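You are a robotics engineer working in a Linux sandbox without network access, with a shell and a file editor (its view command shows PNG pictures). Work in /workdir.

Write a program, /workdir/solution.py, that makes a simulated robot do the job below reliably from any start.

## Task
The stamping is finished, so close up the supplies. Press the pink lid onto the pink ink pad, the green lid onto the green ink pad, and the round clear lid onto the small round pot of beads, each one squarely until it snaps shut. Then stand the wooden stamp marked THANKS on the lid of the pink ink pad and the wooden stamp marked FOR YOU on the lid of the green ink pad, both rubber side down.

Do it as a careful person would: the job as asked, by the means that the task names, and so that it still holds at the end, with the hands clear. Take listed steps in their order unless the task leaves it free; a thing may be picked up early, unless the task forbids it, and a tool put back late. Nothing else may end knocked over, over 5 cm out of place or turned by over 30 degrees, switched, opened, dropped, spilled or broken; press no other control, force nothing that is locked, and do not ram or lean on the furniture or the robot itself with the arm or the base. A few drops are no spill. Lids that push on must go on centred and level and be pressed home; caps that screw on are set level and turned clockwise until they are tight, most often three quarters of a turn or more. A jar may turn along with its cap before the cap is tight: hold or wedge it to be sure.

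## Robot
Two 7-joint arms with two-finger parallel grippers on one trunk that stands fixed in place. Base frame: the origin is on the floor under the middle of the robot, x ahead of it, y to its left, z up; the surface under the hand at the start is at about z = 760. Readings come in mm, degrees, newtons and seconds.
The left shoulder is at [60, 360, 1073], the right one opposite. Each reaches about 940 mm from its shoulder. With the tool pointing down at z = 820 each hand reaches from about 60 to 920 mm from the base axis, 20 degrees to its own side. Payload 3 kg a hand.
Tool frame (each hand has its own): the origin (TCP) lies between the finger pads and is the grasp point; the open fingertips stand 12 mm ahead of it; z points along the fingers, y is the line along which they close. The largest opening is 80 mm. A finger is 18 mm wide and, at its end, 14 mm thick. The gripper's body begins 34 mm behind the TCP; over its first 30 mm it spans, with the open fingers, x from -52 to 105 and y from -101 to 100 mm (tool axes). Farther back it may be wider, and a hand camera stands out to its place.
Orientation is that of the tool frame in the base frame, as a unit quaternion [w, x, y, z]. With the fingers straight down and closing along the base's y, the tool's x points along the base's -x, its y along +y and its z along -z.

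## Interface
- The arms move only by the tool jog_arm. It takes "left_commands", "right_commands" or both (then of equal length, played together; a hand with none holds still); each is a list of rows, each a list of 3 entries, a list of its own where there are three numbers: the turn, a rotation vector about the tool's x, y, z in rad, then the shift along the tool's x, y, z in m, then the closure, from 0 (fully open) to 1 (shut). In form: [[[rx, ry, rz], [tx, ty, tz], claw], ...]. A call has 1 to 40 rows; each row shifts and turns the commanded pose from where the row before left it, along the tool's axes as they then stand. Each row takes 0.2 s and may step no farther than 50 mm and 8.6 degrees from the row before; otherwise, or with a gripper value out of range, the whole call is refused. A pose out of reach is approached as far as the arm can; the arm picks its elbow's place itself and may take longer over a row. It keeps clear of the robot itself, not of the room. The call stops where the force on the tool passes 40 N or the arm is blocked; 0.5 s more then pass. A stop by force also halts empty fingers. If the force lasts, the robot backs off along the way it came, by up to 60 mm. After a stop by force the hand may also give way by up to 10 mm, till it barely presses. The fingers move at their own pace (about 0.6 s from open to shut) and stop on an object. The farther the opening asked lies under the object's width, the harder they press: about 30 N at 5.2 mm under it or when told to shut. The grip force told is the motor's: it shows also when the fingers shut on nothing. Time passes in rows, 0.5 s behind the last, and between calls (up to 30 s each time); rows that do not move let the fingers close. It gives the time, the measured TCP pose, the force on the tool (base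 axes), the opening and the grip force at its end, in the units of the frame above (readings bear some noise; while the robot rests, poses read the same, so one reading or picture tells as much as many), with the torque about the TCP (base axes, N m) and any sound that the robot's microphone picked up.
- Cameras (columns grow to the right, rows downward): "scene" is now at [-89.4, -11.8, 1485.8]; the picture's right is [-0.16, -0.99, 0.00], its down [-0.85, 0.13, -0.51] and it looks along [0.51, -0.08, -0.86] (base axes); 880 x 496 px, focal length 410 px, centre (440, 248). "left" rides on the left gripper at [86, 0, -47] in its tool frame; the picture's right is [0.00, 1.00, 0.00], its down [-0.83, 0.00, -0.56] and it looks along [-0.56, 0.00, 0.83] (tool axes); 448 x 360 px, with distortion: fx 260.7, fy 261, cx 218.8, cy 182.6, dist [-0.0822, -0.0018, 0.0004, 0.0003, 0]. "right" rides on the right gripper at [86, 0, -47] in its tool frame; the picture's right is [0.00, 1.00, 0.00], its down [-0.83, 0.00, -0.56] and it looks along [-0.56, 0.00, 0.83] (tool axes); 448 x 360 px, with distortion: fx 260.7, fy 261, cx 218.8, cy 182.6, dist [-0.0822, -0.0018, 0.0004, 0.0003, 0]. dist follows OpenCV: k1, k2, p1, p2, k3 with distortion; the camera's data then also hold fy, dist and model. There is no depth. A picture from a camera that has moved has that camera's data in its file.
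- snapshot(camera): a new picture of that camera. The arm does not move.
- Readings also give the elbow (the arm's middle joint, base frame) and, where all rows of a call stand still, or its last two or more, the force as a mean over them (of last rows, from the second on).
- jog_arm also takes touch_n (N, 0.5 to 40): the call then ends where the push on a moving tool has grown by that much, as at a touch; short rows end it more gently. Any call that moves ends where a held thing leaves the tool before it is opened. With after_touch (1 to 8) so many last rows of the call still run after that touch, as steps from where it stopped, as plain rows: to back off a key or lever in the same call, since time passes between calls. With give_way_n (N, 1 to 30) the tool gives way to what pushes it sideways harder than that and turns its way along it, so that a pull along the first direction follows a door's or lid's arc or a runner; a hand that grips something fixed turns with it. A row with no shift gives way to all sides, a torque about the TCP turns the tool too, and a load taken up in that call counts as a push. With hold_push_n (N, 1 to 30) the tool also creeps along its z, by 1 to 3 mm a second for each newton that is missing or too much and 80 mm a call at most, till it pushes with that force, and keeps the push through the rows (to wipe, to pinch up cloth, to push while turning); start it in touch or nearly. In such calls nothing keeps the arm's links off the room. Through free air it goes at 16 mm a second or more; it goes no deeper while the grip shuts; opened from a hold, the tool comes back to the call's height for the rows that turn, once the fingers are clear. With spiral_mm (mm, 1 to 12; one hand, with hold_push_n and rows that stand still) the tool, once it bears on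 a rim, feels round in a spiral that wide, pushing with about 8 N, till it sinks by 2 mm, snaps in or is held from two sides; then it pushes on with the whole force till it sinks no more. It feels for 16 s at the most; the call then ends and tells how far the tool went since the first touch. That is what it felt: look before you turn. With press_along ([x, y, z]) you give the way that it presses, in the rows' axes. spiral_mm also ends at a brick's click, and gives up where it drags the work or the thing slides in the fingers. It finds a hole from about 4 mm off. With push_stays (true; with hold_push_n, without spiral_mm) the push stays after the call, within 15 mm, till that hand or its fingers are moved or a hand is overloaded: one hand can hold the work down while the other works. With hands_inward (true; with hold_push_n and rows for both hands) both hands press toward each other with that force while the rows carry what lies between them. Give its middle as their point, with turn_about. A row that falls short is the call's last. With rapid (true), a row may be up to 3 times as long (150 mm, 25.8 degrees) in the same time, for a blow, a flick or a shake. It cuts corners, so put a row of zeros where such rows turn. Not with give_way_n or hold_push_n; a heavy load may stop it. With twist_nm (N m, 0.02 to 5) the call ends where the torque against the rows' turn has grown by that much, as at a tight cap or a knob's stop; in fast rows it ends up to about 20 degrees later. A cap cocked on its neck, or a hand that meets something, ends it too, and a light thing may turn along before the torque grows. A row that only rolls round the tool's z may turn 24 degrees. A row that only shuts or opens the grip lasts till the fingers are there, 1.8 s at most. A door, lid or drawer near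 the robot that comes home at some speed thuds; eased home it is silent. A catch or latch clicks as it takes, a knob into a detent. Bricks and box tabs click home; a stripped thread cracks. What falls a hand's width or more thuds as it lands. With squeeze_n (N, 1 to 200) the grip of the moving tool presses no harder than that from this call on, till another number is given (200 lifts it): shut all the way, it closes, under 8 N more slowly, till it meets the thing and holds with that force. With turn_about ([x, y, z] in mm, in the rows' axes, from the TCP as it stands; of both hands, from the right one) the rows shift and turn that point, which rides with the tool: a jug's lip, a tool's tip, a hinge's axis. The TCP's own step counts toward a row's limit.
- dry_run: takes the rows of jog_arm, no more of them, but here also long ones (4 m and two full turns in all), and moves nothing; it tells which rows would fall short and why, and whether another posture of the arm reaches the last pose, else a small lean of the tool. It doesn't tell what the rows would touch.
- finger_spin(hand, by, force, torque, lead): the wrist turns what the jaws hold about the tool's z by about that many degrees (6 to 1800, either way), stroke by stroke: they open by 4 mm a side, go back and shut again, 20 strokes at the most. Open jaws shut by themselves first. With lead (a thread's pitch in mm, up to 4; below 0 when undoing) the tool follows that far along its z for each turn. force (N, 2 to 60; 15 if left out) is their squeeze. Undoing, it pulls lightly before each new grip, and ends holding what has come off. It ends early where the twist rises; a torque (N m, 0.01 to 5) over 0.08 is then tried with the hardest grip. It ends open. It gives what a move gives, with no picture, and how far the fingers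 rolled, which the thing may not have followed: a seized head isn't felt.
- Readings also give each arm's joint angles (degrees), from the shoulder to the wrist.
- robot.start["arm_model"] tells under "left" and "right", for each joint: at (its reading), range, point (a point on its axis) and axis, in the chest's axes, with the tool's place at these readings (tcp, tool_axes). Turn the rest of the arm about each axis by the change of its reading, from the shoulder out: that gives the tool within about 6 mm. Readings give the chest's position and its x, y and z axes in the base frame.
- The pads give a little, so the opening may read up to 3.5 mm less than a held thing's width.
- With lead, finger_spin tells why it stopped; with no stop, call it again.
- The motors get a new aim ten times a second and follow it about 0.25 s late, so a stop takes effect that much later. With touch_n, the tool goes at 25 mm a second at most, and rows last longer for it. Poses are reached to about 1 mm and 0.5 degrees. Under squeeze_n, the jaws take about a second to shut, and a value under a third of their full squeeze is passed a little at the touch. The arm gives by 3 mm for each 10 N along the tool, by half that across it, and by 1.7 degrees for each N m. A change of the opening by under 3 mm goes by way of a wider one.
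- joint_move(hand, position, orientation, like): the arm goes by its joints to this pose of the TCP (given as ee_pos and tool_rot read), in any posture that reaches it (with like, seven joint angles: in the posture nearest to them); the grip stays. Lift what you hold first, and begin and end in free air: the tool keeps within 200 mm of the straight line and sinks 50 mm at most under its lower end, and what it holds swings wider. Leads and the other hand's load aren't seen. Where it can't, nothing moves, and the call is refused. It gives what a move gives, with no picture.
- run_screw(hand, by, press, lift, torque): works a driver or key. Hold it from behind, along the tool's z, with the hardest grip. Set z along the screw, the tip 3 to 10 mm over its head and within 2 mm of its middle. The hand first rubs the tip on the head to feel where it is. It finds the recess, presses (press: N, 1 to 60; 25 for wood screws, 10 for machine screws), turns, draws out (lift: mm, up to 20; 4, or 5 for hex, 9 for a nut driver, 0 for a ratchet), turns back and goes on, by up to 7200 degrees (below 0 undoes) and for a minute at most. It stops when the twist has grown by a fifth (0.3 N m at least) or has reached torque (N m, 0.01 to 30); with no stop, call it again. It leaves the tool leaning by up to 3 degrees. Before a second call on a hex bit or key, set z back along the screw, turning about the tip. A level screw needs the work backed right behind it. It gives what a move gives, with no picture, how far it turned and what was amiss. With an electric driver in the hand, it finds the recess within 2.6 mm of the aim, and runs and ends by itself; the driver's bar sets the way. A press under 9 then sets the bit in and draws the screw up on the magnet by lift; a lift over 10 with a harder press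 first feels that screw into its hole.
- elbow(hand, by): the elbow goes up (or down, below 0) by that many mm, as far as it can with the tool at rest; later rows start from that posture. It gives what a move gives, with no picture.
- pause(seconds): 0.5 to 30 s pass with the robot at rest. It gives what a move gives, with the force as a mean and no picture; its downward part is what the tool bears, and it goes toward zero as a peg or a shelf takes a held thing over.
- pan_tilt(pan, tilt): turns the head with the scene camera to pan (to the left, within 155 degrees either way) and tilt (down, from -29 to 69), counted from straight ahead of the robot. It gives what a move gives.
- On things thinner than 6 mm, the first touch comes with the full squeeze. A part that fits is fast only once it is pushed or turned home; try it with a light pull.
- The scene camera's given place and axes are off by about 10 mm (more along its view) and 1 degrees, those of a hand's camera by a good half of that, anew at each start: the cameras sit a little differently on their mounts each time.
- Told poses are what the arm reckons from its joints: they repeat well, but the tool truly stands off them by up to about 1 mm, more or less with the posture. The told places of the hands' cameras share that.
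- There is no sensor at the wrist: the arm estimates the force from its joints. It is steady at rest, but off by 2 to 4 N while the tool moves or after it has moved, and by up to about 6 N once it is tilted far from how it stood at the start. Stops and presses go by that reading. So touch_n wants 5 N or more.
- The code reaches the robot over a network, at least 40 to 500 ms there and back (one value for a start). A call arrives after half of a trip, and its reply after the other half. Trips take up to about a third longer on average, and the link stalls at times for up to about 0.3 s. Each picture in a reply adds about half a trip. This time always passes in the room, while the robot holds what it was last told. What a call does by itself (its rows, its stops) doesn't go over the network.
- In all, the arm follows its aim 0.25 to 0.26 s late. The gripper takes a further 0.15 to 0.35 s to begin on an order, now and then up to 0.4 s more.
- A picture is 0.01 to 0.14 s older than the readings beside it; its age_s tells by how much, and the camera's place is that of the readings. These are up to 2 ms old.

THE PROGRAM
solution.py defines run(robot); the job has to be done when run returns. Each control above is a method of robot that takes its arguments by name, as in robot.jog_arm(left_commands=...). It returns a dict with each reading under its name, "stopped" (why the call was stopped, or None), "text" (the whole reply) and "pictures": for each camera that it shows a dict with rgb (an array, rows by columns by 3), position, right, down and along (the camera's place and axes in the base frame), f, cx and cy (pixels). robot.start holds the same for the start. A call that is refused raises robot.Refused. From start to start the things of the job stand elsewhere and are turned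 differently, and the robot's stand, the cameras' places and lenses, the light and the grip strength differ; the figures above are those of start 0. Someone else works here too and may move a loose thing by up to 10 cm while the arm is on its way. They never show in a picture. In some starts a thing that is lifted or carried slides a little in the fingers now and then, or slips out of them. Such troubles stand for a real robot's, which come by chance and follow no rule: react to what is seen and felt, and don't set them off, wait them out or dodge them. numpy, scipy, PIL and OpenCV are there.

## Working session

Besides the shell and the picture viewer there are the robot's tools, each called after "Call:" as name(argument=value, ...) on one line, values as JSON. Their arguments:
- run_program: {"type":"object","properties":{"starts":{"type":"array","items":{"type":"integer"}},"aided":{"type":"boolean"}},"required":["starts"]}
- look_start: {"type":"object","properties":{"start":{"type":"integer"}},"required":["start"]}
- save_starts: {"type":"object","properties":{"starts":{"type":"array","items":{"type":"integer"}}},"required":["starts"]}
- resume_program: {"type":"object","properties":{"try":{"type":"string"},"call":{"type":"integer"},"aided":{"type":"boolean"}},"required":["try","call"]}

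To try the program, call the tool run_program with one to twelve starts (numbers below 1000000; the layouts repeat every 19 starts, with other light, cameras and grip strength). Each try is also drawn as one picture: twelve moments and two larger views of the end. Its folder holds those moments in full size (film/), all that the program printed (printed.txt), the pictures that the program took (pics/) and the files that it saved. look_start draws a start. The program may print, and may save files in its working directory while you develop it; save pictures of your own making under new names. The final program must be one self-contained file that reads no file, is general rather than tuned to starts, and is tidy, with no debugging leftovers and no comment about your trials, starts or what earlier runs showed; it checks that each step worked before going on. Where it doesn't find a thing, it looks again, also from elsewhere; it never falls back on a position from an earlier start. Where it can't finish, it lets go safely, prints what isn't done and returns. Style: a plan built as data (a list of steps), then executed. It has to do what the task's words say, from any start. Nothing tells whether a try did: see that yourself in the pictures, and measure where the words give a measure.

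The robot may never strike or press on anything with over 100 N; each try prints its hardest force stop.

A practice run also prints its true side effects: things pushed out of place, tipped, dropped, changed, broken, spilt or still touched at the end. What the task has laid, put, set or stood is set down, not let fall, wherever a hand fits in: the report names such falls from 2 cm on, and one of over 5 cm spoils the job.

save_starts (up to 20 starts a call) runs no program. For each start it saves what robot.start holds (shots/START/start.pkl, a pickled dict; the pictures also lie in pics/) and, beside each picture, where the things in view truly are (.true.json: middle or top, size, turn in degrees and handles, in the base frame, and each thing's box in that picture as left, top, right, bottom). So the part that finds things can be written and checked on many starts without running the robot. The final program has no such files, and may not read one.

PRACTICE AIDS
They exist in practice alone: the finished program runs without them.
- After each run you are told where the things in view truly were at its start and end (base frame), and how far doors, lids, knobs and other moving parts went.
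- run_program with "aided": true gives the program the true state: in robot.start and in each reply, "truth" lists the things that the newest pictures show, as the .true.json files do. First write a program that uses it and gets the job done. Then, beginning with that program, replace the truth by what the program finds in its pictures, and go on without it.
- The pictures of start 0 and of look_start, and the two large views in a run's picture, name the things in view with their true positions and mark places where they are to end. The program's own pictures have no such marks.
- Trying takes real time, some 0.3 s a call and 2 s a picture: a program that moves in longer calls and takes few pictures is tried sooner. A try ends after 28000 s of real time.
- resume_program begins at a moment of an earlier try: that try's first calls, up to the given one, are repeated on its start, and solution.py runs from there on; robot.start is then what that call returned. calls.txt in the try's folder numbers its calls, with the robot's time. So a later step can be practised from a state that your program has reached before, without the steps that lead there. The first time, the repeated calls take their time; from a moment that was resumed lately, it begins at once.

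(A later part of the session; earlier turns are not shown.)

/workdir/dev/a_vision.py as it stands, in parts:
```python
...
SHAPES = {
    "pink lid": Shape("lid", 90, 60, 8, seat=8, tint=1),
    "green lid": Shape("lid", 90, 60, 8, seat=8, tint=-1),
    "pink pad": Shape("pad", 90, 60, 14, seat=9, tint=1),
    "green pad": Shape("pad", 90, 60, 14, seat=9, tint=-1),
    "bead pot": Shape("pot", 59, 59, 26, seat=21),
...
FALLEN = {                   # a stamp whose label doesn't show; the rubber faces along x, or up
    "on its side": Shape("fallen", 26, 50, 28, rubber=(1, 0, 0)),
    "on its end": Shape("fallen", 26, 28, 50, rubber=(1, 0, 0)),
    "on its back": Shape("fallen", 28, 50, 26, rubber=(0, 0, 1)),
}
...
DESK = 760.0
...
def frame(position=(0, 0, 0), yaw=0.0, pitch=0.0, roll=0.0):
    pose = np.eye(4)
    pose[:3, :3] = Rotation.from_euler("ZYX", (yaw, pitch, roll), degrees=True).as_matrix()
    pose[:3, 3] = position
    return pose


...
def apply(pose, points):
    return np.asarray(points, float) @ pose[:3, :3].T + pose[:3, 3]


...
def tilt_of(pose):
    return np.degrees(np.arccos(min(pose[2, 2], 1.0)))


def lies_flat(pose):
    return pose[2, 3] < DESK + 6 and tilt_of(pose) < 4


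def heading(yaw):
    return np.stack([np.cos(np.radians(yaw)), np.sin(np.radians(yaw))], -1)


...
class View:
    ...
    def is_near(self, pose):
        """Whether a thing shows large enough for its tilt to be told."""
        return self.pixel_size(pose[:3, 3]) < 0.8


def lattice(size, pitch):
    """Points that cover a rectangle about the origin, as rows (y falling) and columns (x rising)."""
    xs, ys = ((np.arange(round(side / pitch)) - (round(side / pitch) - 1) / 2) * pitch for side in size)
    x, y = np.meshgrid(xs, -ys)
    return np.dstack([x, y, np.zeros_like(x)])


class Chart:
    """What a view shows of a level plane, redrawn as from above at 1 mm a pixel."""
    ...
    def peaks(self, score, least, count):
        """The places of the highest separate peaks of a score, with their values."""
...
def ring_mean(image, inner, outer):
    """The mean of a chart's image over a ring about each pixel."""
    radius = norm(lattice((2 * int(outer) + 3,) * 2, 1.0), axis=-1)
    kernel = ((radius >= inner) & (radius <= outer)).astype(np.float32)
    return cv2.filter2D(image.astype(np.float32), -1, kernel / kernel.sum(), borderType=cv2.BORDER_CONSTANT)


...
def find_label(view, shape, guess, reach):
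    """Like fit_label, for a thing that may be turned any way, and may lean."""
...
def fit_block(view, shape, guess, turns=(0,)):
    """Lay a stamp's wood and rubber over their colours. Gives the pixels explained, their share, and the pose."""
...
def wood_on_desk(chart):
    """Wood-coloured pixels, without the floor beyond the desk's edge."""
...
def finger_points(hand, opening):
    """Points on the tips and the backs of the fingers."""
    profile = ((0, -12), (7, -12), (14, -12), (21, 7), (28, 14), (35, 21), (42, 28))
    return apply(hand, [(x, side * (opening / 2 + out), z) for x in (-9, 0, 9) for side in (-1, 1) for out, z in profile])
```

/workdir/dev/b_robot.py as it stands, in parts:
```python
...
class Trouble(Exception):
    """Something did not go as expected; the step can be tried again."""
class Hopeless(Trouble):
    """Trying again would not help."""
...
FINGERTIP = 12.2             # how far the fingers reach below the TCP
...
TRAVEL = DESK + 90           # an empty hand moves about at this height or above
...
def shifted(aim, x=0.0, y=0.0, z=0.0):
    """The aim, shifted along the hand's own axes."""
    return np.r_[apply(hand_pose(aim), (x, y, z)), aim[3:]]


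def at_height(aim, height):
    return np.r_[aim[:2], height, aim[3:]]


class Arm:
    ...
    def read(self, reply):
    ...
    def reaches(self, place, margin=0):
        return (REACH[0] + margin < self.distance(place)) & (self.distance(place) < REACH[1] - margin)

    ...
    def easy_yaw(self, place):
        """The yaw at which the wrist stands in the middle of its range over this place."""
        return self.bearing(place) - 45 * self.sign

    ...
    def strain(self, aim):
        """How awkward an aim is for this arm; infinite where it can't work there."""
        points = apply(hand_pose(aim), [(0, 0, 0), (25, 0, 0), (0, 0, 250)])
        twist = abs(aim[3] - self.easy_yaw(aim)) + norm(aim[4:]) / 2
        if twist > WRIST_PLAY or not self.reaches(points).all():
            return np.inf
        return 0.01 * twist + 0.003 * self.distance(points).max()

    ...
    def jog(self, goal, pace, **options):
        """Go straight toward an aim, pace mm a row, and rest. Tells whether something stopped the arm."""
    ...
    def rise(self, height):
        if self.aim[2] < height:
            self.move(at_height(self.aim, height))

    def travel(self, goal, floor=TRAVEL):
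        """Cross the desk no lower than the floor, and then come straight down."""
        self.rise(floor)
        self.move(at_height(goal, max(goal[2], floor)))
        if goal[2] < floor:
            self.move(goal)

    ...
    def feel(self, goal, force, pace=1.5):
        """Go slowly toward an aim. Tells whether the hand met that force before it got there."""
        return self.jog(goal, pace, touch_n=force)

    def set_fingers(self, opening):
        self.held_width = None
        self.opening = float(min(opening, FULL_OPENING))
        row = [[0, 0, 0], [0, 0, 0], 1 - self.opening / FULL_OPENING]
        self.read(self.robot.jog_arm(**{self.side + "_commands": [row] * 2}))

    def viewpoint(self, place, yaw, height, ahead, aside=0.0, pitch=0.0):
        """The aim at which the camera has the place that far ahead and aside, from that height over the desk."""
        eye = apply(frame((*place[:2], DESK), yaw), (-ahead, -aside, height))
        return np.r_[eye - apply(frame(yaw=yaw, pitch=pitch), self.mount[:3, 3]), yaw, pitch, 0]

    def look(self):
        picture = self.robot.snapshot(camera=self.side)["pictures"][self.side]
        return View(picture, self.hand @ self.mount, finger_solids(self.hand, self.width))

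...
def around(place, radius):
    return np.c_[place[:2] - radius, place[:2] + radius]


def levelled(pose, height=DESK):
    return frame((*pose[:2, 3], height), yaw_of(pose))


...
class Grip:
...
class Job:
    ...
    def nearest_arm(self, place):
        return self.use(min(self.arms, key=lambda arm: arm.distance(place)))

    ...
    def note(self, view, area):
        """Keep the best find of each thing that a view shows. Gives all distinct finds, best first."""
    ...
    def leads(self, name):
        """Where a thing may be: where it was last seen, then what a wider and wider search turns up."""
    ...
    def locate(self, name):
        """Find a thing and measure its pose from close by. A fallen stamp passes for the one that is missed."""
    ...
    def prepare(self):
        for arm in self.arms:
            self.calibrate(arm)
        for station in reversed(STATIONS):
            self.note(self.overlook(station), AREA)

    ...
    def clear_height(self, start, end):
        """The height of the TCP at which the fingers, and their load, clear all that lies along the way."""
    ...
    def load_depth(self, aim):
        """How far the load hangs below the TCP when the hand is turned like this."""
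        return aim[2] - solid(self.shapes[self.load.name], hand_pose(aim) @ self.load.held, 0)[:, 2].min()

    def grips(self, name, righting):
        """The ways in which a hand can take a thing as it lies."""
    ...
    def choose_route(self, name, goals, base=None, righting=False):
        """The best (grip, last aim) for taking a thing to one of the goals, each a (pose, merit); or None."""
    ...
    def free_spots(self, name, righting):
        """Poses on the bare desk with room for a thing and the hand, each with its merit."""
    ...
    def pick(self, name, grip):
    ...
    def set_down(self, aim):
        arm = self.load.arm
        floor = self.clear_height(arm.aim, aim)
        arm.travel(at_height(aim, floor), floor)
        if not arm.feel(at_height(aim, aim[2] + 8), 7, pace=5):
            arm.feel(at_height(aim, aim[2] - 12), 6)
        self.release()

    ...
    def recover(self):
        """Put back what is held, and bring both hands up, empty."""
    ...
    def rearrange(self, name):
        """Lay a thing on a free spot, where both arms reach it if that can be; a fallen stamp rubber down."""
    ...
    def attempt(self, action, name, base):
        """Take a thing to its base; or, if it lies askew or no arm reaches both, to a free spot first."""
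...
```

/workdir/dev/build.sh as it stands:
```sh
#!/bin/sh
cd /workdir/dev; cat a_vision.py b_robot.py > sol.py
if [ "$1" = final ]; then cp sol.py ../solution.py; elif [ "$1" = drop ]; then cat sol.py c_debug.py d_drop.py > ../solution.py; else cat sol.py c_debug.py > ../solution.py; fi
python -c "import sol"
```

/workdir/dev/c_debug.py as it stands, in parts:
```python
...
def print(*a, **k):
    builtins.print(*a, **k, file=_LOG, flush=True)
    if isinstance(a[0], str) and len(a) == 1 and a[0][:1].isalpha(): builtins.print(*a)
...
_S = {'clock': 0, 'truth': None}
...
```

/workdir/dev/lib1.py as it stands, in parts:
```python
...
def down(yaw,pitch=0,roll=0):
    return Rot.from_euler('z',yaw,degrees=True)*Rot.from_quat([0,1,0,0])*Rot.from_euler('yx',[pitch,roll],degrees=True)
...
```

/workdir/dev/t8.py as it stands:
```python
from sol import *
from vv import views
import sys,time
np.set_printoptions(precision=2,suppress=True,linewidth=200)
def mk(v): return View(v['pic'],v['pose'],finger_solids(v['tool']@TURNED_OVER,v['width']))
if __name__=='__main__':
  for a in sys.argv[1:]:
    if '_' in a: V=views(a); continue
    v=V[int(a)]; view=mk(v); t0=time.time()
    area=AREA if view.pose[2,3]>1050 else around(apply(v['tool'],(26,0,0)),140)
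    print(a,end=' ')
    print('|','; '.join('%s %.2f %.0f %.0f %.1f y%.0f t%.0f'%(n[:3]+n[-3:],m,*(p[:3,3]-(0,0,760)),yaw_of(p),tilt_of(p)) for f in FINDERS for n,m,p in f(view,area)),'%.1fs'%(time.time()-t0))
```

View /tmp/m.png

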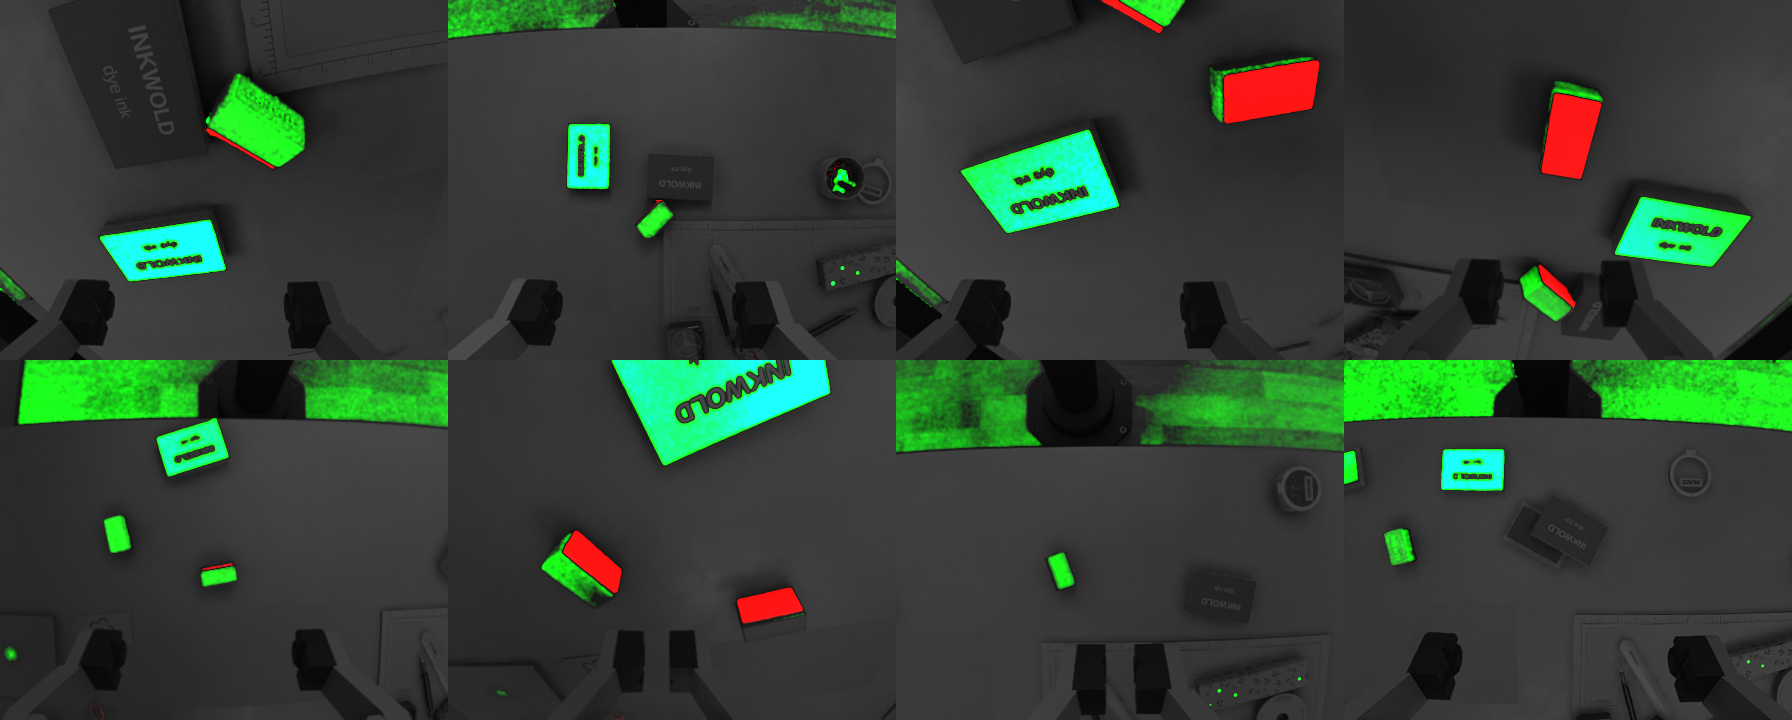

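```bash
cd /workdir/dev; cat > ed.py <<'E'
class F:
    def __init__(s,p): s.p=p; s.s=open(p).read()
    def __call__(s,a,b):
        assert s.s.count(a)==1,(s.s.count(a),a)
        s.s=s.s.replace(a,b); open(s.p,'w').write(s.s)
    def between(s,a,b,new):
        i=s.s.index(a); j=s.s.index(b,i); s.s=s.s[:i]+new+s.s[j:]; open(s.p,'w').write(s.s)
A=F('/workdir/dev/a_vision.py'); B=F('/workdir/dev/b_robot.py')
E
python - <<'E'
from ed import *
A("from itertools import product","from itertools import cycle, islice, product")
A("tilt_of(pose) < 4","tilt_of(pose) < 6")
A('''            if likeness > 0.75:
                yield "clear lid", likeness * merit, pose''','''            if likeness > 0.75 and likeness * merit > 0.42:
                yield "clear lid", likeness * merit, pose''')
A.between("def wood_on_desk(chart):","FINDERS = (",'''def desk_top(chart):
    """The pixels on the desk, as against the wooden floor beyond its edge."""
    pale = (np.abs(chart.yellow) < 0.1) & (chart.grey > 0.5) & chart.seen
    pale = cv2.morphologyEx(pale.astype(np.uint8), cv2.MORPH_OPEN, np.ones((9, 9), np.uint8))
    desk = np.zeros_like(pale)
    patches = cv2.findContours(pale, cv2.RETR_EXTERNAL, cv2.CHAIN_APPROX_SIMPLE)[0]
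    if patches:
        cv2.fillConvexPoly(desk, cv2.convexHull(max(patches, key=cv2.contourArea)), 1)
    return (desk > 0) & chart.seen


def find_stamps(view, area):
    names = [name for name, shape in SHAPES.items() if shape.kind == "stamp"]
    chart = Chart(view, 20, area)
    wood = (chart.yellow > 0.15) & (2 * chart.magenta + chart.yellow > 0)
    rubber = (chart.magenta > 0.2) & (chart.yellow > -0.04)
    stamp = (wood | rubber) & desk_top(chart)
    eye = view.pose[:3, 3]
    for middle, _ in chart.peaks(ring_mean(stamp, 0, 18) - ring_mean(stamp, 36, 44), 0.25, 4):
        guesses = [frame((*middle + (eye[:2] - middle) * raised / (eye[2] - DESK - 20), DESK + raised))
                   for raised in (0, 17)]       # on the desk, or on a closed pad
        likeness, pose, name = max(((*find_label(view, SHAPES[name], guess, 14), name)
                                    for name, guess in product(names, guesses)), key=itemgetter(0))
        shows_rubber = np.sum(norm(chart.xy[stamp & rubber] - middle, axis=1) < 35) > 40
        if likeness > 0.75:
            yield name, likeness, pose
        elif shows_rubber or not view.is_near(guesses[0]):
            postures = {**FALLEN, "upright": SHAPES[name]}
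            _, share, pose, posture = max(((*fit_block(view, shape, guess, range(0, 360, 30)), posture)
                                           for (posture, shape), guess in product(postures.items(), guesses)),
                                          key=itemgetter(0))
            if posture in FALLEN and share > 0.35:
                yield posture, share, pose


''')
A('''    wood = np.clip(np.minimum(0.16 - magenta, yellow - 0.14) / 0.08, -1, 1)
    wood[magenta < -0.2] = -1
''','''    wood = np.clip(np.minimum(0.16 - magenta, yellow - 0.12) / 0.07, -1, 1)
    wood[2 * magenta + yellow < 0] = -1
''')
B.between("    def locate(self, name):","    def calibrate",'''    def locate(self, name):
        """Find a thing and measure its pose from close by. A fallen stamp passes for the one that is missed."""
        turns = cycle((30, -70, 110, -20, 70, -120))
        for place in self.leads(name):
            arm = self.nearest_arm(place)
            if not arm.reaches(place):
                continue
            fallen = []
            for turn in islice(turns, 2):
                arm.travel(arm.viewpoint(place, arm.easy_yaw(place) - turn * arm.sign, 155, 60))
                for other, merit, pose in self.note(arm.look(), around(place, 140)):
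                    if other == name and norm(pose[:2, 3] - place) < 60:
                        self.poses[name] = pose
                        return pose
                    if other in FALLEN and norm(pose[:2, 3] - place) < 40:
                        fallen.append((other, merit, pose))
            if fallen and SHAPES[name].kind == "stamp":
                posture, _, self.poses[name] = max(fallen, key=itemgetter(1))
                self.shapes[name] = FALLEN[posture]
                return self.poses[name]
        self.poses.pop(name, None)
        raise Missing(f"the {name} is nowhere to be seen")

''')
B('''class Hopeless(Trouble):
    """Trying again would not help."""
''','''class Missing(Trouble):
    """A search of the whole desk did not turn a thing up."""
''')
B("isinstance(trouble, Hopeless)","isinstance(trouble, Missing)")
B('''    "cap": ((-130, -110, -90, -70, -50), (0,)),       # clear of its tab''','''    "cap": ((-140, -115, -90, -65, -40, 40, 65, 90, 115, 140), (0,)),       # clear of its tab''')
B('''            correction[:2] += (shifted(goal, z=above) - self.stance)[:2]''','''            correction[:3] += (shifted(goal, z=above) - self.stance)[:3]''')
B('''        self.failures = Counter()        # by grip
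''','''        self.failures = Counter()        # by grip
        self.fumbles = Counter()         # by thing: how often in a row the fingers failed to take it
''')
B.between("            if arm.strain(aim) == np.inf or palm","    def choose_route",'''            if arm.strain(aim) == np.inf or palm[:, 2].min() < DESK + 8 or self.room(palm, [name]) < 3:
                continue
            width = shape.width if turn % 180 == 0 else shape.length
            room = self.room(finger_points(hand, width), [name])
            if flat and room < 2:
                continue
            key = (name, arm.side, turn, shift, lean)
            label_hidden = shape.round and turn > 0
            merit = (np.clip(room, -5, 10) - 0.15 * abs(shift) - 0.15 * width - (1 - lean) * tilt_of(pose)
                     - 5 * label_hidden - arm.strain(aim) - 4 * self.failures[key])
            yield Grip(arm, inv(pose) @ hand, width, np.clip(room / 2, 2 if flat else 4, 7), merit, key)

''')
B('''        leans = (1,) if lies_flat(pose) else (1, 0.5, 0)       # the share of the thing's tilt that the hand takes on
''','''        flat = lies_flat(pose)
        leans = (1,) if flat else (1, 0.5, 0)       # the share of the thing's tilt that the hand takes on
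''')
B('''        arm.set_fingers(grip.width + 2 * grip.spare)
''','''        self.fumbles[name] += 1
        arm.set_fingers(grip.width + 2 * grip.spare)
''')
B('''        arm.held_width = arm.width

''','''        arm.held_width = arm.width
        self.fumbles[name] = 0

''')
B('''    def see_load(self, view):''','''    def draw_clear(self, name):
        """Draw a thing a little away from its neighbours, with the fingertips on its top."""
        shape, pose = self.shapes[name], self.poses[name]
        top = apply(pose, (0, 0, shape.height + FINGERTIP))
        underside = apply(levelled(pose), lattice((shape.length, shape.width), 4).reshape(-1, 3))
        middle = np.mean([at[0, 3] for at in self.poses.values()])       # well away from the desk's edge
        way = max(25 * heading(np.arange(0, 360, 15)),
                  key=lambda way: self.room(underside + (*way, 0), [name]) - 0.2 * abs(top[0] + way[0] - middle))
        arm = self.nearest_arm(top)
        self.fumbles[name] = 0
        arm.travel(np.r_[top[:2], self.clear_height(top, top), arm.easy_yaw(top), 0, 0])
        arm.set_fingers(2)
        if arm.feel(at_height(arm.aim, DESK + FINGERTIP), 6):
            arm.jog(arm.aim + (*way, 0, 0, 0, 0), 2, hold_push_n=6)
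        arm.rise(TRAVEL)

    def see_load(self, view):''')
B.between("    def rearrange(self, name):","    def attempt(",'''    def rearrange(self, name):
        """Lay a thing on a free spot, where both arms reach it if that can be; a fallen stamp rubber down."""
        righting = self.shapes[name].kind == "fallen" and any(self.grips(name, righting=True))
        route = self.choose_route(name, self.free_spots(name, righting), righting=righting)
        if route is None:
            raise Trouble(f"there is no room to put the {name} down")
        grip, end = route
        self.pick(name, grip)
        self.set_down(at_height(end, DESK + self.load_depth(end)))

''')
B('''        ready = lies_flat(self.poses[name]) and''','''        if self.fumbles[name] >= 2 or not any(self.grips(name)):
            self.draw_clear(name)
            return
        ready = lies_flat(self.poses[name]) and''')
B("    def grips(self, name, righting):","    def grips(self, name, righting=False):")
E
./build.sh; python t8.py 010_start4 100 101 102 103 124 125 126 127 132 133 007_start3 39 41 42 43 224 225 007_start6 45 46 007_start13 47 48 007_start7 27 30 007_start8 23
```

```text
100 | pinlid 0.95 569 108 9.3 y87 t0; pinlid 0.94 569 108 9.4 y87 t0; pinlid 0.94 569 108 9.3 y87 t0; pinlid 0.95 569 108 9.3 y87 t0; grelid 0.82 539 -18 8.5 y179 t0; grelid 0.82 539 -18 8.5 y179 t0; grelid 0.82 539 -18 8.5 y179 t0; grelid 0.82 539 -18 8.5 y179 t0 1.6s
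101 | pinlid 0.97 569 107 10.2 y87 t0; pinlid 0.97 569 107 10.2 y87 t0; pinlid 0.53 574 108 4.5 y92 t22; pinlid 0.45 573 108 5.0 y91 t21; on ide 0.48 627 71 0.0 y-135 t0 1.6s
102 | pinlid 0.89 569 108 10.4 y87 t0; pinlid 0.89 569 108 10.4 y87 t0; pinlid 0.89 569 108 10.4 y87 t0; pinlid 0.89 569 108 10.4 y87 t0; grelid 0.80 540 -18 7.8 y179 t0; grelid 0.80 540 -18 7.8 y179 t0; grelid 0.80 540 -18 7.8 y179 t0; grelid 0.80 540 -18 7.8 y179 t0; beapot 0.93 570 336 -0.0 y-0 t0; clelid 0.76 578 390 7.4 y-106 t0; clelid 0.78 578 385 12.6 y-106 t0; clelid 0.75 577 380 18.4 y-106 t0 4.8s
103 | pinlid 0.89 569 109 10.0 y87 t0; pinlid 0.89 569 109 10.0 y87 t0; pinlid 0.89 569 109 10.0 y87 t0; pinlid 0.89 569 109 10.0 y87 t0; grelid 0.82 540 -17 8.1 y179 t0; grelid 0.82 540 -17 8.1 y179 t0; grelid 0.82 540 -17 8.1 y179 t0; grelid 0.82 540 -17 8.1 y179 t0; beapot 0.95 570 335 -0.0 y-0 t0; clelid 0.77 578 391 6.9 y-106 t0; clelid 0.79 578 387 11.6 y-106 t0; clelid 0.78 578 384 16.8 y-106 t0 4.8s
124 | grelid 0.87 540 -17 9.0 y179 t0; grelid 0.87 540 -17 9.0 y179 t0; grelid 0.87 540 -17 9.1 y179 t0; grelid 0.87 540 -17 9.1 y179 t0; on ack 0.63 682 3 0.0 y83 t0 1.8s
125 | pinlid 0.82 577 115 -7.1 y89 t6; pinlid 0.61 576 105 -7.9 y87 t9; grelid 0.94 539 -18 9.5 y179 t0; grelid 0.74 549 -18 9.3 y179 t0; on ack 0.66 682 3 0.0 y83 t0; on ide 0.41 623 70 0.0 y-135 t0 2.8s
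126 | grelid 0.93 540 -17 9.2 y179 t0; grelid 0.93 540 -17 9.2 y179 t0; grelid 0.93 540 -17 9.2 y179 t0; grelid 0.93 540 -18 9.2 y179 t0; on ide 0.39 625 73 0.0 y-135 t0 1.9s
127 | pinlid 0.89 569 108 9.7 y87 t0; pinlid 0.89 569 108 9.7 y87 t0; pinlid 0.88 569 108 9.7 y87 t0; pinlid 0.88 569 108 9.6 y87 t0; grelid 0.81 540 -18 8.0 y179 t0; grelid 0.81 540 -18 8.0 y179 t0; grelid 0.81 540 -18 8.0 y179 t0; grelid 0.81 540 -18 8.0 y179 t0; beapot 0.94 570 334 -0.0 y-0 t0; clelid 0.76 578 390 6.2 y-106 t0; clelid 0.78 578 387 11.0 y-106 t0; clelid 0.76 578 383 16.1 y-106 t0; on ack 0.56 681 2 0.0 y83 t0 5.8s
132 | on ack 0.70 639 -80 0.0 y-180 t0 1.4s
133 | on ack 0.70 642 -80 0.0 y-180 t0 1.4s
39 | on ide 0.81 622 -154 0.0 y-171 t0 1.5s
41 | grelid 0.81 449 -191 7.3 y107 t0; grelid 0.81 449 -191 7.3 y107 t0; grelid 0.81 449 -191 7.3 y107 t0; grelid 0.82 449 -191 7.1 y107 t0; FORamp 0.92 567 -293 -0.1 y-167 t0; on ide 0.69 622 -156 0.0 y-170 t0 5.9s
42 | on ide 0.73 622 -155 0.0 y-171 t0; FORamp 0.89 567 -293 0.5 y-167 t0 2.2s
43 | FORamp 0.90 567 -293 0.5 y-167 t0; on ide 0.40 622 -154 0.0 y-171 t0 2.0s
224 | on ide 0.69 556 -288 0.0 y119 t0 2.4s
225 | grelid 0.84 449 -191 7.8 y107 t0; grelid 0.84 449 -191 7.8 y107 t0; grelid 0.84 449 -191 7.8 y107 t0; grelid 0.84 449 -191 7.7 y107 t0; on ide 0.69 556 -289 0.0 y120 t0; on ide 0.47 622 -156 0.0 y-171 t0 3.8s
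45 | FORamp 0.84 480 -224 0.9 y135 t0; on ide 0.89 467 -361 0.0 y26 t0 2.2s
46 | grelid 0.87 534 -81 7.9 y2 t0; grelid 0.87 534 -81 7.9 y2 t0; grelid 0.86 534 -81 7.9 y-178 t0; grelid 0.87 534 -81 7.9 y-178 t0; on ide 0.69 467 -361 0.0 y26 t0; FORamp 0.89 480 -226 4.6 y136 t0 3.1s
47 | pinlid 0.90 664 288 8.5 y79 t0; pinlid 0.90 664 288 8.5 y79 t0; pinlid 0.90 664 288 8.5 y79 t0; pinlid 0.90 664 288 8.5 y79 t0; clelid 0.58 512 405 14.5 y0 t0; clelid 0.83 513 402 19.2 y0 t0; clelid 0.96 515 397 24.9 y0 t0; on ide 0.67 626 65 0.0 y-71 t0 2.8s
48 | pinlid 0.90 665 288 9.1 y79 t0; pinlid 0.90 665 288 9.1 y79 t0; pinlid 0.90 665 288 9.1 y79 t0; pinlid 0.90 665 288 9.2 y79 t0; clelid 0.60 514 401 19.8 y1 t0; clelid 0.81 515 401 24.8 y1 t0; clelid 0.96 516 401 28.5 y1 t0 3.0s
27 | grelid 0.54 576 -74 -12.5 y59 t17; grelid 0.50 584 -77 -4.8 y64 t18; grelid 0.87 548 -69 8.1 y72 t14; grelid 0.86 548 -69 8.1 y72 t14 0.7s
30 | grelid 0.90 536 -69 8.6 y103 t14; grelid 0.90 536 -69 8.6 y103 t14 0.6s
23 | pinlid 0.75 512 79 4.3 y62 t0; pinlid 0.75 512 79 4.3 y62 t0; grelid 0.85 429 -59 0.4 y90 t0; grelid 0.85 429 -59 0.4 y90 t0; grelid 0.85 429 -59 0.4 y90 t0; grelid 0.85 429 -59 0.4 y90 t0; clelid 0.90 431 247 7.5 y-89 t0; clelid 0.95 432 245 11.9 y-89 t0; clelid 0.92 433 242 17.6 y-89 t0; FORamp 0.87 539 -160 -3.5 y-164 t0 2.7s
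```

```bash
cd /workdir/dev; python - <<'E'
from ed import *
A('''postures = {**FALLEN, "upright": SHAPES[name]}''','''postures = {**FALLEN, "unread stamp": SHAPES[name]}''')
A('''if posture in FALLEN and share > 0.35:''','''if share > 0.3:''')
A('''"FOR YOU stamp", *FALLEN)]''','''"FOR YOU stamp", "unread stamp", *FALLEN)]''')
B("found = share > 0.3","found = share > 0.25")
E
cat > d_tip.py <<'E'

# ---- test only: tip stamps over and right them again
def _run(robot):
    job = Job(robot); rng = _S['rng']
    job.prepare()
    for name in ("THANKS stamp", "FOR YOU stamp"):
      try:
        pose = job.locate(name)
        job.shapes[name] = FALLEN["on its back"]
        for t in (90, 270):
            job.poses[name] = levelled(pose) @ frame(yaw=t)
            if any(job.grips(name, True)): break
        print(' TIP', name)
        fs = job.free_spots
        job.free_spots = lambda *a: [(p, rng.uniform(0, 30)) for p, m in fs(*a)]
        try: job.rearrange(name)
        finally: del job.free_spots
      except job.troubles as e:
        print('Tip: %s' % e); job.recover()
      for _ in range(4):
          try:
            job.locate(name)
            if job.shapes[name].kind != 'fallen': print('Upright ' + name); break
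            job.attempt('stand', name, 'pink lid')
          except job.troubles as e:
            print('Right: %s' % e); job.recover()
E
cat > build.sh <<'E'
#!/bin/sh
cd /workdir/dev; cat a_vision.py b_robot.py > sol.py
if [ "$1" = final ]; then cp sol.py ../solution.py; elif [ -n "$1" ]; then cat sol.py c_debug.py d_$1.py > ../solution.py; else cat sol.py c_debug.py > ../solution.py; fi
python -c "import sol"
E
./build.sh tip
```

```text
(no output)
```

Call:
run_program(starts=[2,5], aided=true)

```text
start 2: the program ran to its end; ended at 223 s after 86 calls; force stops 0; side effects: none; picture: runs/011_start2/film.png
truly, at the start (base frame, mm): ink pad middle [634.0, 42.0, 767.0], turned -19.0 degrees; ink pad middle [539.0, -295.0, 767.0], turned 29.0 degrees; bead pot middle [673.0, 160.0, 773.0], turned -47.0 degrees; rubber stamp middle [682.0, -374.0, 773.0], turned 169.0 degrees; ink pad lid middle [530.0, 0.0, 764.0], turned -90.0 degrees; rubber stamp middle [664.0, -252.0, 773.0], turned -176.0 degrees; ink pad lid middle [530.0, -160.0, 764.0], turned -90.0 degrees; bead pot lid middle [527.0, 150.0, 763.0], turned -90.0 degrees; flowered gift box lid middle [789.0, 287.0, 784.0], turned to -0.0 degrees (shut 0.0, open 135.0); flowered gift box middle [791.0, 288.0, 774.0], turned -79.0 degrees; bone folder middle [829.0, 93.0, 768.0], turned -148.0 degrees; grid pad middle [870.0, 202.0, 762.0], turned -90.0 degrees; ball stylus middle [859.0, 68.0, 770.0], turned -164.0 degrees; paper piercer middle [882.0, 234.0, 770.0], turned -64.0 degrees; ribbon middle [850.0, 337.0, 771.0], its own corners [[820.0, 352.0, 776.0], [820.0, 352.0, 767.0], [831.0, 307.0, 767.0], [830.0, 307.0, 776.0]], 13% lying open; peach ribbon spool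 middle [852.0, 337.0, 771.0], turned -90.0 degrees
truly, at the end (base frame, mm): ink pad middle [634.0, 42.0, 767.0], turned -19.0 degrees; ink pad middle [539.0, -295.0, 767.0], turned 29.0 degrees; bead pot middle [673.0, 160.0, 773.0], turned -47.0 degrees; rubber stamp middle [682.0, -374.0, 773.0], turned 169.0 degrees; ink pad lid middle [530.0, 0.0, 764.0], turned -90.0 degrees; rubber stamp middle [664.0, -252.0, 773.0], turned -176.0 degrees; ink pad lid middle [530.0, -160.0, 764.0], turned -90.0 degrees; peach paper sheet middle [795.0, -200.0, 760.0], its own corners [[717.0, -98.0, 761.0], [725.0, -308.0, 760.0], [873.0, -303.0, 760.0], [865.0, -93.0, 760.0]], 100% lying open; powdered tag middle [755.0, -425.0, 761.0], turned -85.0 degrees; chipboard tag middle [765.0, 600.0, 761.0], turned -82.0 degrees; heat tile middle [800.0, -560.0, 763.0], turned -90.0 degrees; ball stylus middle [859.0, 68.0, 770.0], turned -164.0 degrees; bone folder middle [829.0, 93.0, 768.0], turned -148.0 degrees; tape runner middle [935.0, 22.0, 773.0], turned 6.0 degrees; score board middle [800.0, 804.0, 767.0], turned -90.0 degrees; chipboard tag middle [840.0, 610.0, 761.0], turned -96.0 degrees
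truly, parts that move: flowered gift box lid turns from 0 (shut) to 135 (open) degrees: -0 at the start, -0 to -0 on the way, -0 at the end; top small drawer cabinet drawer slides from 0 (shut) to 315 (open) mm: 0 at the start, 0 to 0 on the way, 0 at the end; second small drawer cabinet drawer slides from 0 (shut) to 315 (open) mm: 0 at the start, 0 to 0 on the way, 0 at the end
Tip: the THANKS stamp is no longer where it was
Upright THANKS stamp
Tip: the FOR YOU stamp is no longer where it was
Upright FOR YOU stamp

start 5: the program ran to its end; ended at 181 s after 78 calls; force stops 0; side effects: none; picture: runs/011_start5/film.png
truly, at the start (base frame, mm): ink pad middle [526.0, 124.0, 767.0], turned -82.0 degrees; ink pad middle [545.0, -10.0, 767.0], turned 171.0 degrees; bead pot middle [580.0, 273.0, 773.0], turned 15.0 degrees; rubber stamp middle [515.0, -381.0, 773.0], turned -18.0 degrees; ink pad lid middle [430.0, 100.0, 764.0], turned -90.0 degrees; rubber stamp middle [575.0, -285.0, 773.0], turned 63.0 degrees; ink pad lid middle [430.0, -60.0, 764.0], turned -90.0 degrees; powdered tag middle [655.0, -325.0, 761.0], turned -85.0 degrees; heat tile middle [700.0, -460.0, 763.0], turned -90.0 degrees; peach paper sheet middle [695.0, -100.0, 760.0], its own corners [[617.0, 2.0, 761.0], [625.0, -208.0, 760.0], [773.0, -202.0, 760.0], [765.0, 8.0, 760.0]], 100% lying open; glue stick middle [840.0, -230.0, 808.0], turned -90.0 degrees; bead pot lid middle [427.0, 250.0, 763.0], turned -90.0 degrees; flowered gift box lid middle [689.0, 388.0, 784.0], turned to -0.0 degrees (shut 0.0, open 135.0); bone folder middle [729.0, 194.0, 768.0], turned -148.0 degrees; flowered gift box middle [691.0, 388.0, 774.0], turned -79.0 degrees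; ball stylus middle [759.0, 168.0, 770.0], turned -164.0 degrees
truly, at the end (base frame, mm): ink pad middle [526.0, 124.0, 767.0], turned -82.0 degrees; ink pad middle [545.0, -10.0, 767.0], turned 171.0 degrees; bead pot middle [580.0, 273.0, 773.0], turned 15.0 degrees; rubber stamp middle [515.0, -381.0, 773.0], turned -18.0 degrees; ink pad lid middle [430.0, 100.0, 764.0], turned -90.0 degrees; rubber stamp middle [575.0, -285.0, 773.0], turned 63.0 degrees; ink pad lid middle [430.0, -60.0, 764.0], turned -90.0 degrees; powdered tag middle [655.0, -325.0, 761.0], turned -85.0 degrees; peach paper sheet middle [695.0, -100.0, 760.0], its own corners [[617.0, 2.0, 761.0], [625.0, -208.0, 760.0], [773.0, -202.0, 760.0], [765.0, 8.0, 760.0]], 100% lying open; heat tile middle [700.0, -460.0, 763.0], turned -90.0 degrees; glue stick middle [840.0, -230.0, 808.0], turned -90.0 degrees; chipboard tag middle [665.0, 700.0, 761.0], turned -82.0 degrees; chipboard tag middle [740.0, 710.0, 761.0], turned -96.0 degrees; top small drawer cabinet drawer middle [518.0, -360.0, 537.0], slid to 0.0 (shut 0.0, open 315.0); chipboard tag middle [815.0, 690.0, 761.0], turned -78.0 degrees; score board middle [700.0, 904.0, 767.0], turned -90.0 degrees
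truly, parts that move: flowered gift box lid turns from 0 (shut) to 135 (open) degrees: -0 at the start, -0 to -0 on the way, -0 at the end; top small drawer cabinet drawer slides from 0 (shut) to 315 (open) mm: 0 at the start, 0 to 0 on the way, 0 at the end; second small drawer cabinet drawer slides from 0 (shut) to 315 (open) mm: 0 at the start, 0 to 0 on the way, 0 at the end
Tip: the THANKS stamp is no longer where it was
Upright THANKS stamp
Tip: the FOR YOU stamp is no longer where it was
Upright FOR YOU stamp
```

```bash
cd /workdir/dev; grep -h "spots\|ROUTE\|CAL\|real" ../runs/011_start*/log.txt; sed -i 's/        try: job.rearrange(name)/        job.confirm = lambda v, n: job.poses[n]\n        try: job.rearrange(name)/; s/finally: del job.free_spots/finally: del job.free_spots, job.confirm/' d_tip.py; ./build.sh tip
```

```text
CAL 5 [ 5.4  3.3 -4.  -0.2  0.8 -0.5] err 0.25
CAL 5 [ 2.2  3.   6.8 -0.1 -0.2 -0. ] err 0.26
 v24 spots True 24
ROUTE THANKS stamp {'righting': True} (('right', 0, -3, 1), 50, 7.0, -0.2) [ 579.  -477.9  784.   -60.    50.     0. ] t=172
 v31 spots True 24
ROUTE FOR YOU stamp {'righting': True} (('right', 0, -3, 1), 50, 7.0, -0.2) [ 612.  -573.1  784.   120.    50.     0. ] t=212
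 real time 196 cpu 42
CAL 5 [-4.3 -1.1  0.8 -0.7  0.5  0.1] err 0.13
CAL 5 [-0.6  2.9  1.2 -0.4 -0.   0.1] err 0.21
 v21 spots True 24
ROUTE THANKS stamp {'righting': True} (('right', 0, -3, 1), 50, 7.0, 0.3) [ 549.  -183.1  784.    60.    50.     0. ] t=132
 v28 spots True 24
ROUTE FOR YOU stamp {'righting': True} (('right', 0, -3, 1), 50, 7.0, -0.7) [ 597.9 -182.   784.    30.    50.     0. ] t=168
 real time 163 cpu 32
```

Call:
run_program(starts=[2,5], aided=true)

```text
start 2: the program ran to its end; ended at 429 s after 175 calls; force stops 0; side effects: none; picture: runs/012_start2/film.png
truly, at the start (base frame, mm): ink pad middle [634.0, 42.0, 767.0], turned -19.0 degrees; ink pad middle [539.0, -295.0, 767.0], turned 29.0 degrees; bead pot middle [673.0, 160.0, 773.0], turned -47.0 degrees; rubber stamp middle [682.0, -374.0, 773.0], turned 169.0 degrees; ink pad lid middle [530.0, 0.0, 764.0], turned -90.0 degrees; rubber stamp middle [664.0, -252.0, 773.0], turned -176.0 degrees; ink pad lid middle [530.0, -160.0, 764.0], turned -90.0 degrees; bead pot lid middle [527.0, 150.0, 763.0], turned -90.0 degrees; flowered gift box lid middle [789.0, 287.0, 784.0], turned to -0.0 degrees (shut 0.0, open 135.0); flowered gift box middle [791.0, 288.0, 774.0], turned -79.0 degrees; bone folder middle [829.0, 93.0, 768.0], turned -148.0 degrees; grid pad middle [870.0, 202.0, 762.0], turned -90.0 degrees; ball stylus middle [859.0, 68.0, 770.0], turned -164.0 degrees; paper piercer middle [882.0, 234.0, 770.0], turned -64.0 degrees; ribbon middle [850.0, 337.0, 771.0], its own corners [[820.0, 352.0, 776.0], [820.0, 352.0, 767.0], [831.0, 307.0, 767.0], [830.0, 307.0, 776.0]], 13% lying open; peach ribbon spool middle [852.0, 337.0, 771.0],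 turned -90.0 degrees
truly, at the end (base frame, mm): ink pad middle [634.0, 42.0, 767.0], turned -19.0 degrees; ink pad middle [539.0, -295.0, 767.0], turned 29.0 degrees; bead pot middle [673.0, 160.0, 773.0], turned -47.0 degrees; rubber stamp middle [691.0, -174.0, 773.0], turned 0.0 degrees; ink pad lid middle [530.0, 0.0, 764.0], turned -90.0 degrees; rubber stamp middle [498.0, -462.0, 773.0], turned -90.0 degrees; ink pad lid middle [530.0, -160.0, 764.0], turned -90.0 degrees; powdered tag middle [755.0, -425.0, 761.0], turned -85.0 degrees; heat tile middle [800.0, -560.0, 763.0], turned -90.0 degrees; chipboard tag middle [765.0, 600.0, 761.0], turned -82.0 degrees; top small drawer cabinet drawer middle [618.0, -460.0, 537.0], slid to 0.0 (shut 0.0, open 315.0); score board middle [800.0, 804.0, 767.0], turned -90.0 degrees; chipboard tag middle [840.0, 610.0, 761.0], turned -96.0 degrees; peach paper sheet middle [795.0, -200.0, 760.0], its own corners [[717.0, -98.0, 761.0], [725.0, -308.0, 760.0], [873.0, -303.0, 760.0], [865.0, -93.0, 760.0]], 100% lying open; second small drawer cabinet drawer middle [618.0, -460.0, 441.0], slid to 0.0 (shut 0.0, open 315.0)
truly, parts that move: flowered gift box lid turns from 0 (shut) to 135 (open) degrees: -0 at the start, -0 to -0 on the way, -0 at the end; top small drawer cabinet drawer slides from 0 (shut) to 315 (open) mm: 0 at the start, 0 to 0 on the way, 0 at the end; second small drawer cabinet drawer slides from 0 (shut) to 315 (open) mm: 0 at the start, 0 to 0 on the way, 0 at the end
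Upright THANKS stamp
Upright FOR YOU stamp

start 5: the program ran to its end; ended at 459 s after 202 calls; force stops 0; side effects: none; picture: runs/012_start5/film.png
truly, at the start (base frame, mm): ink pad middle [526.0, 124.0, 767.0], turned -82.0 degrees; ink pad middle [545.0, -10.0, 767.0], turned 171.0 degrees; bead pot middle [580.0, 273.0, 773.0], turned 15.0 degrees; rubber stamp middle [515.0, -381.0, 773.0], turned -18.0 degrees; ink pad lid middle [430.0, 100.0, 764.0], turned -90.0 degrees; rubber stamp middle [575.0, -285.0, 773.0], turned 63.0 degrees; ink pad lid middle [430.0, -60.0, 764.0], turned -90.0 degrees; powdered tag middle [655.0, -325.0, 761.0], turned -85.0 degrees; heat tile middle [700.0, -460.0, 763.0], turned -90.0 degrees; peach paper sheet middle [695.0, -100.0, 760.0], its own corners [[617.0, 2.0, 761.0], [625.0, -208.0, 760.0], [773.0, -202.0, 760.0], [765.0, 8.0, 760.0]], 100% lying open; glue stick middle [840.0, -230.0, 808.0], turned -90.0 degrees; bead pot lid middle [427.0, 250.0, 763.0], turned -90.0 degrees; flowered gift box lid middle [689.0, 388.0, 784.0], turned to -0.0 degrees (shut 0.0, open 135.0); bone folder middle [729.0, 194.0, 768.0], turned -148.0 degrees; flowered gift box middle [691.0, 388.0, 774.0], turned -79.0 degrees; ball stylus middle [759.0, 168.0, 770.0], turned -164.0 degrees
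truly, at the end (base frame, mm): ink pad middle [526.0, 124.0, 767.0], turned -82.0 degrees; ink pad middle [545.0, -10.0, 767.0], turned 171.0 degrees; bead pot middle [580.0, 273.0, 773.0], turned 15.0 degrees; rubber stamp middle [482.0, -231.0, 773.0], turned -90.0 degrees; ink pad lid middle [430.0, 100.0, 764.0], turned -90.0 degrees; rubber stamp middle [557.0, -168.0, 773.0], turned 90.0 degrees; ink pad lid middle [430.0, -60.0, 764.0], turned -90.0 degrees; peach paper sheet middle [695.0, -100.0, 760.0], its own corners [[617.0, 2.0, 761.0], [625.0, -208.0, 760.0], [773.0, -202.0, 760.0], [765.0, 8.0, 760.0]], 100% lying open; powdered tag middle [655.0, -325.0, 761.0], turned -85.0 degrees; chipboard tag middle [665.0, 700.0, 761.0], turned -82.0 degrees; chipboard tag middle [740.0, 710.0, 761.0], turned -96.0 degrees; heat tile middle [700.0, -460.0, 763.0], turned -90.0 degrees; chipboard tag middle [815.0, 690.0, 761.0], turned -78.0 degrees; score board middle [700.0, 904.0, 767.0], turned -90.0 degrees; flowered gift box lid middle [689.0, 388.0, 784.0], turned to -0.0 degrees (shut 0.0, open 135.0); peach ribbon spool middle [752.0, 437.0, 771.0], turned -90.0 degrees
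truly, parts that move: flowered gift box lid turns from 0 (shut) to 135 (open) degrees: -0 at the start, -0 to -0 on the way, -0 at the end; top small drawer cabinet drawer slides from 0 (shut) to 315 (open) mm: 0 at the start, 0 to 0 on the way, 0 at the end; second small drawer cabinet drawer slides from 0 (shut) to 315 (open) mm: 0 at the start, 0 to 0 on the way, 0 at the end
Upright THANKS stamp
Upright FOR YOU stamp
```

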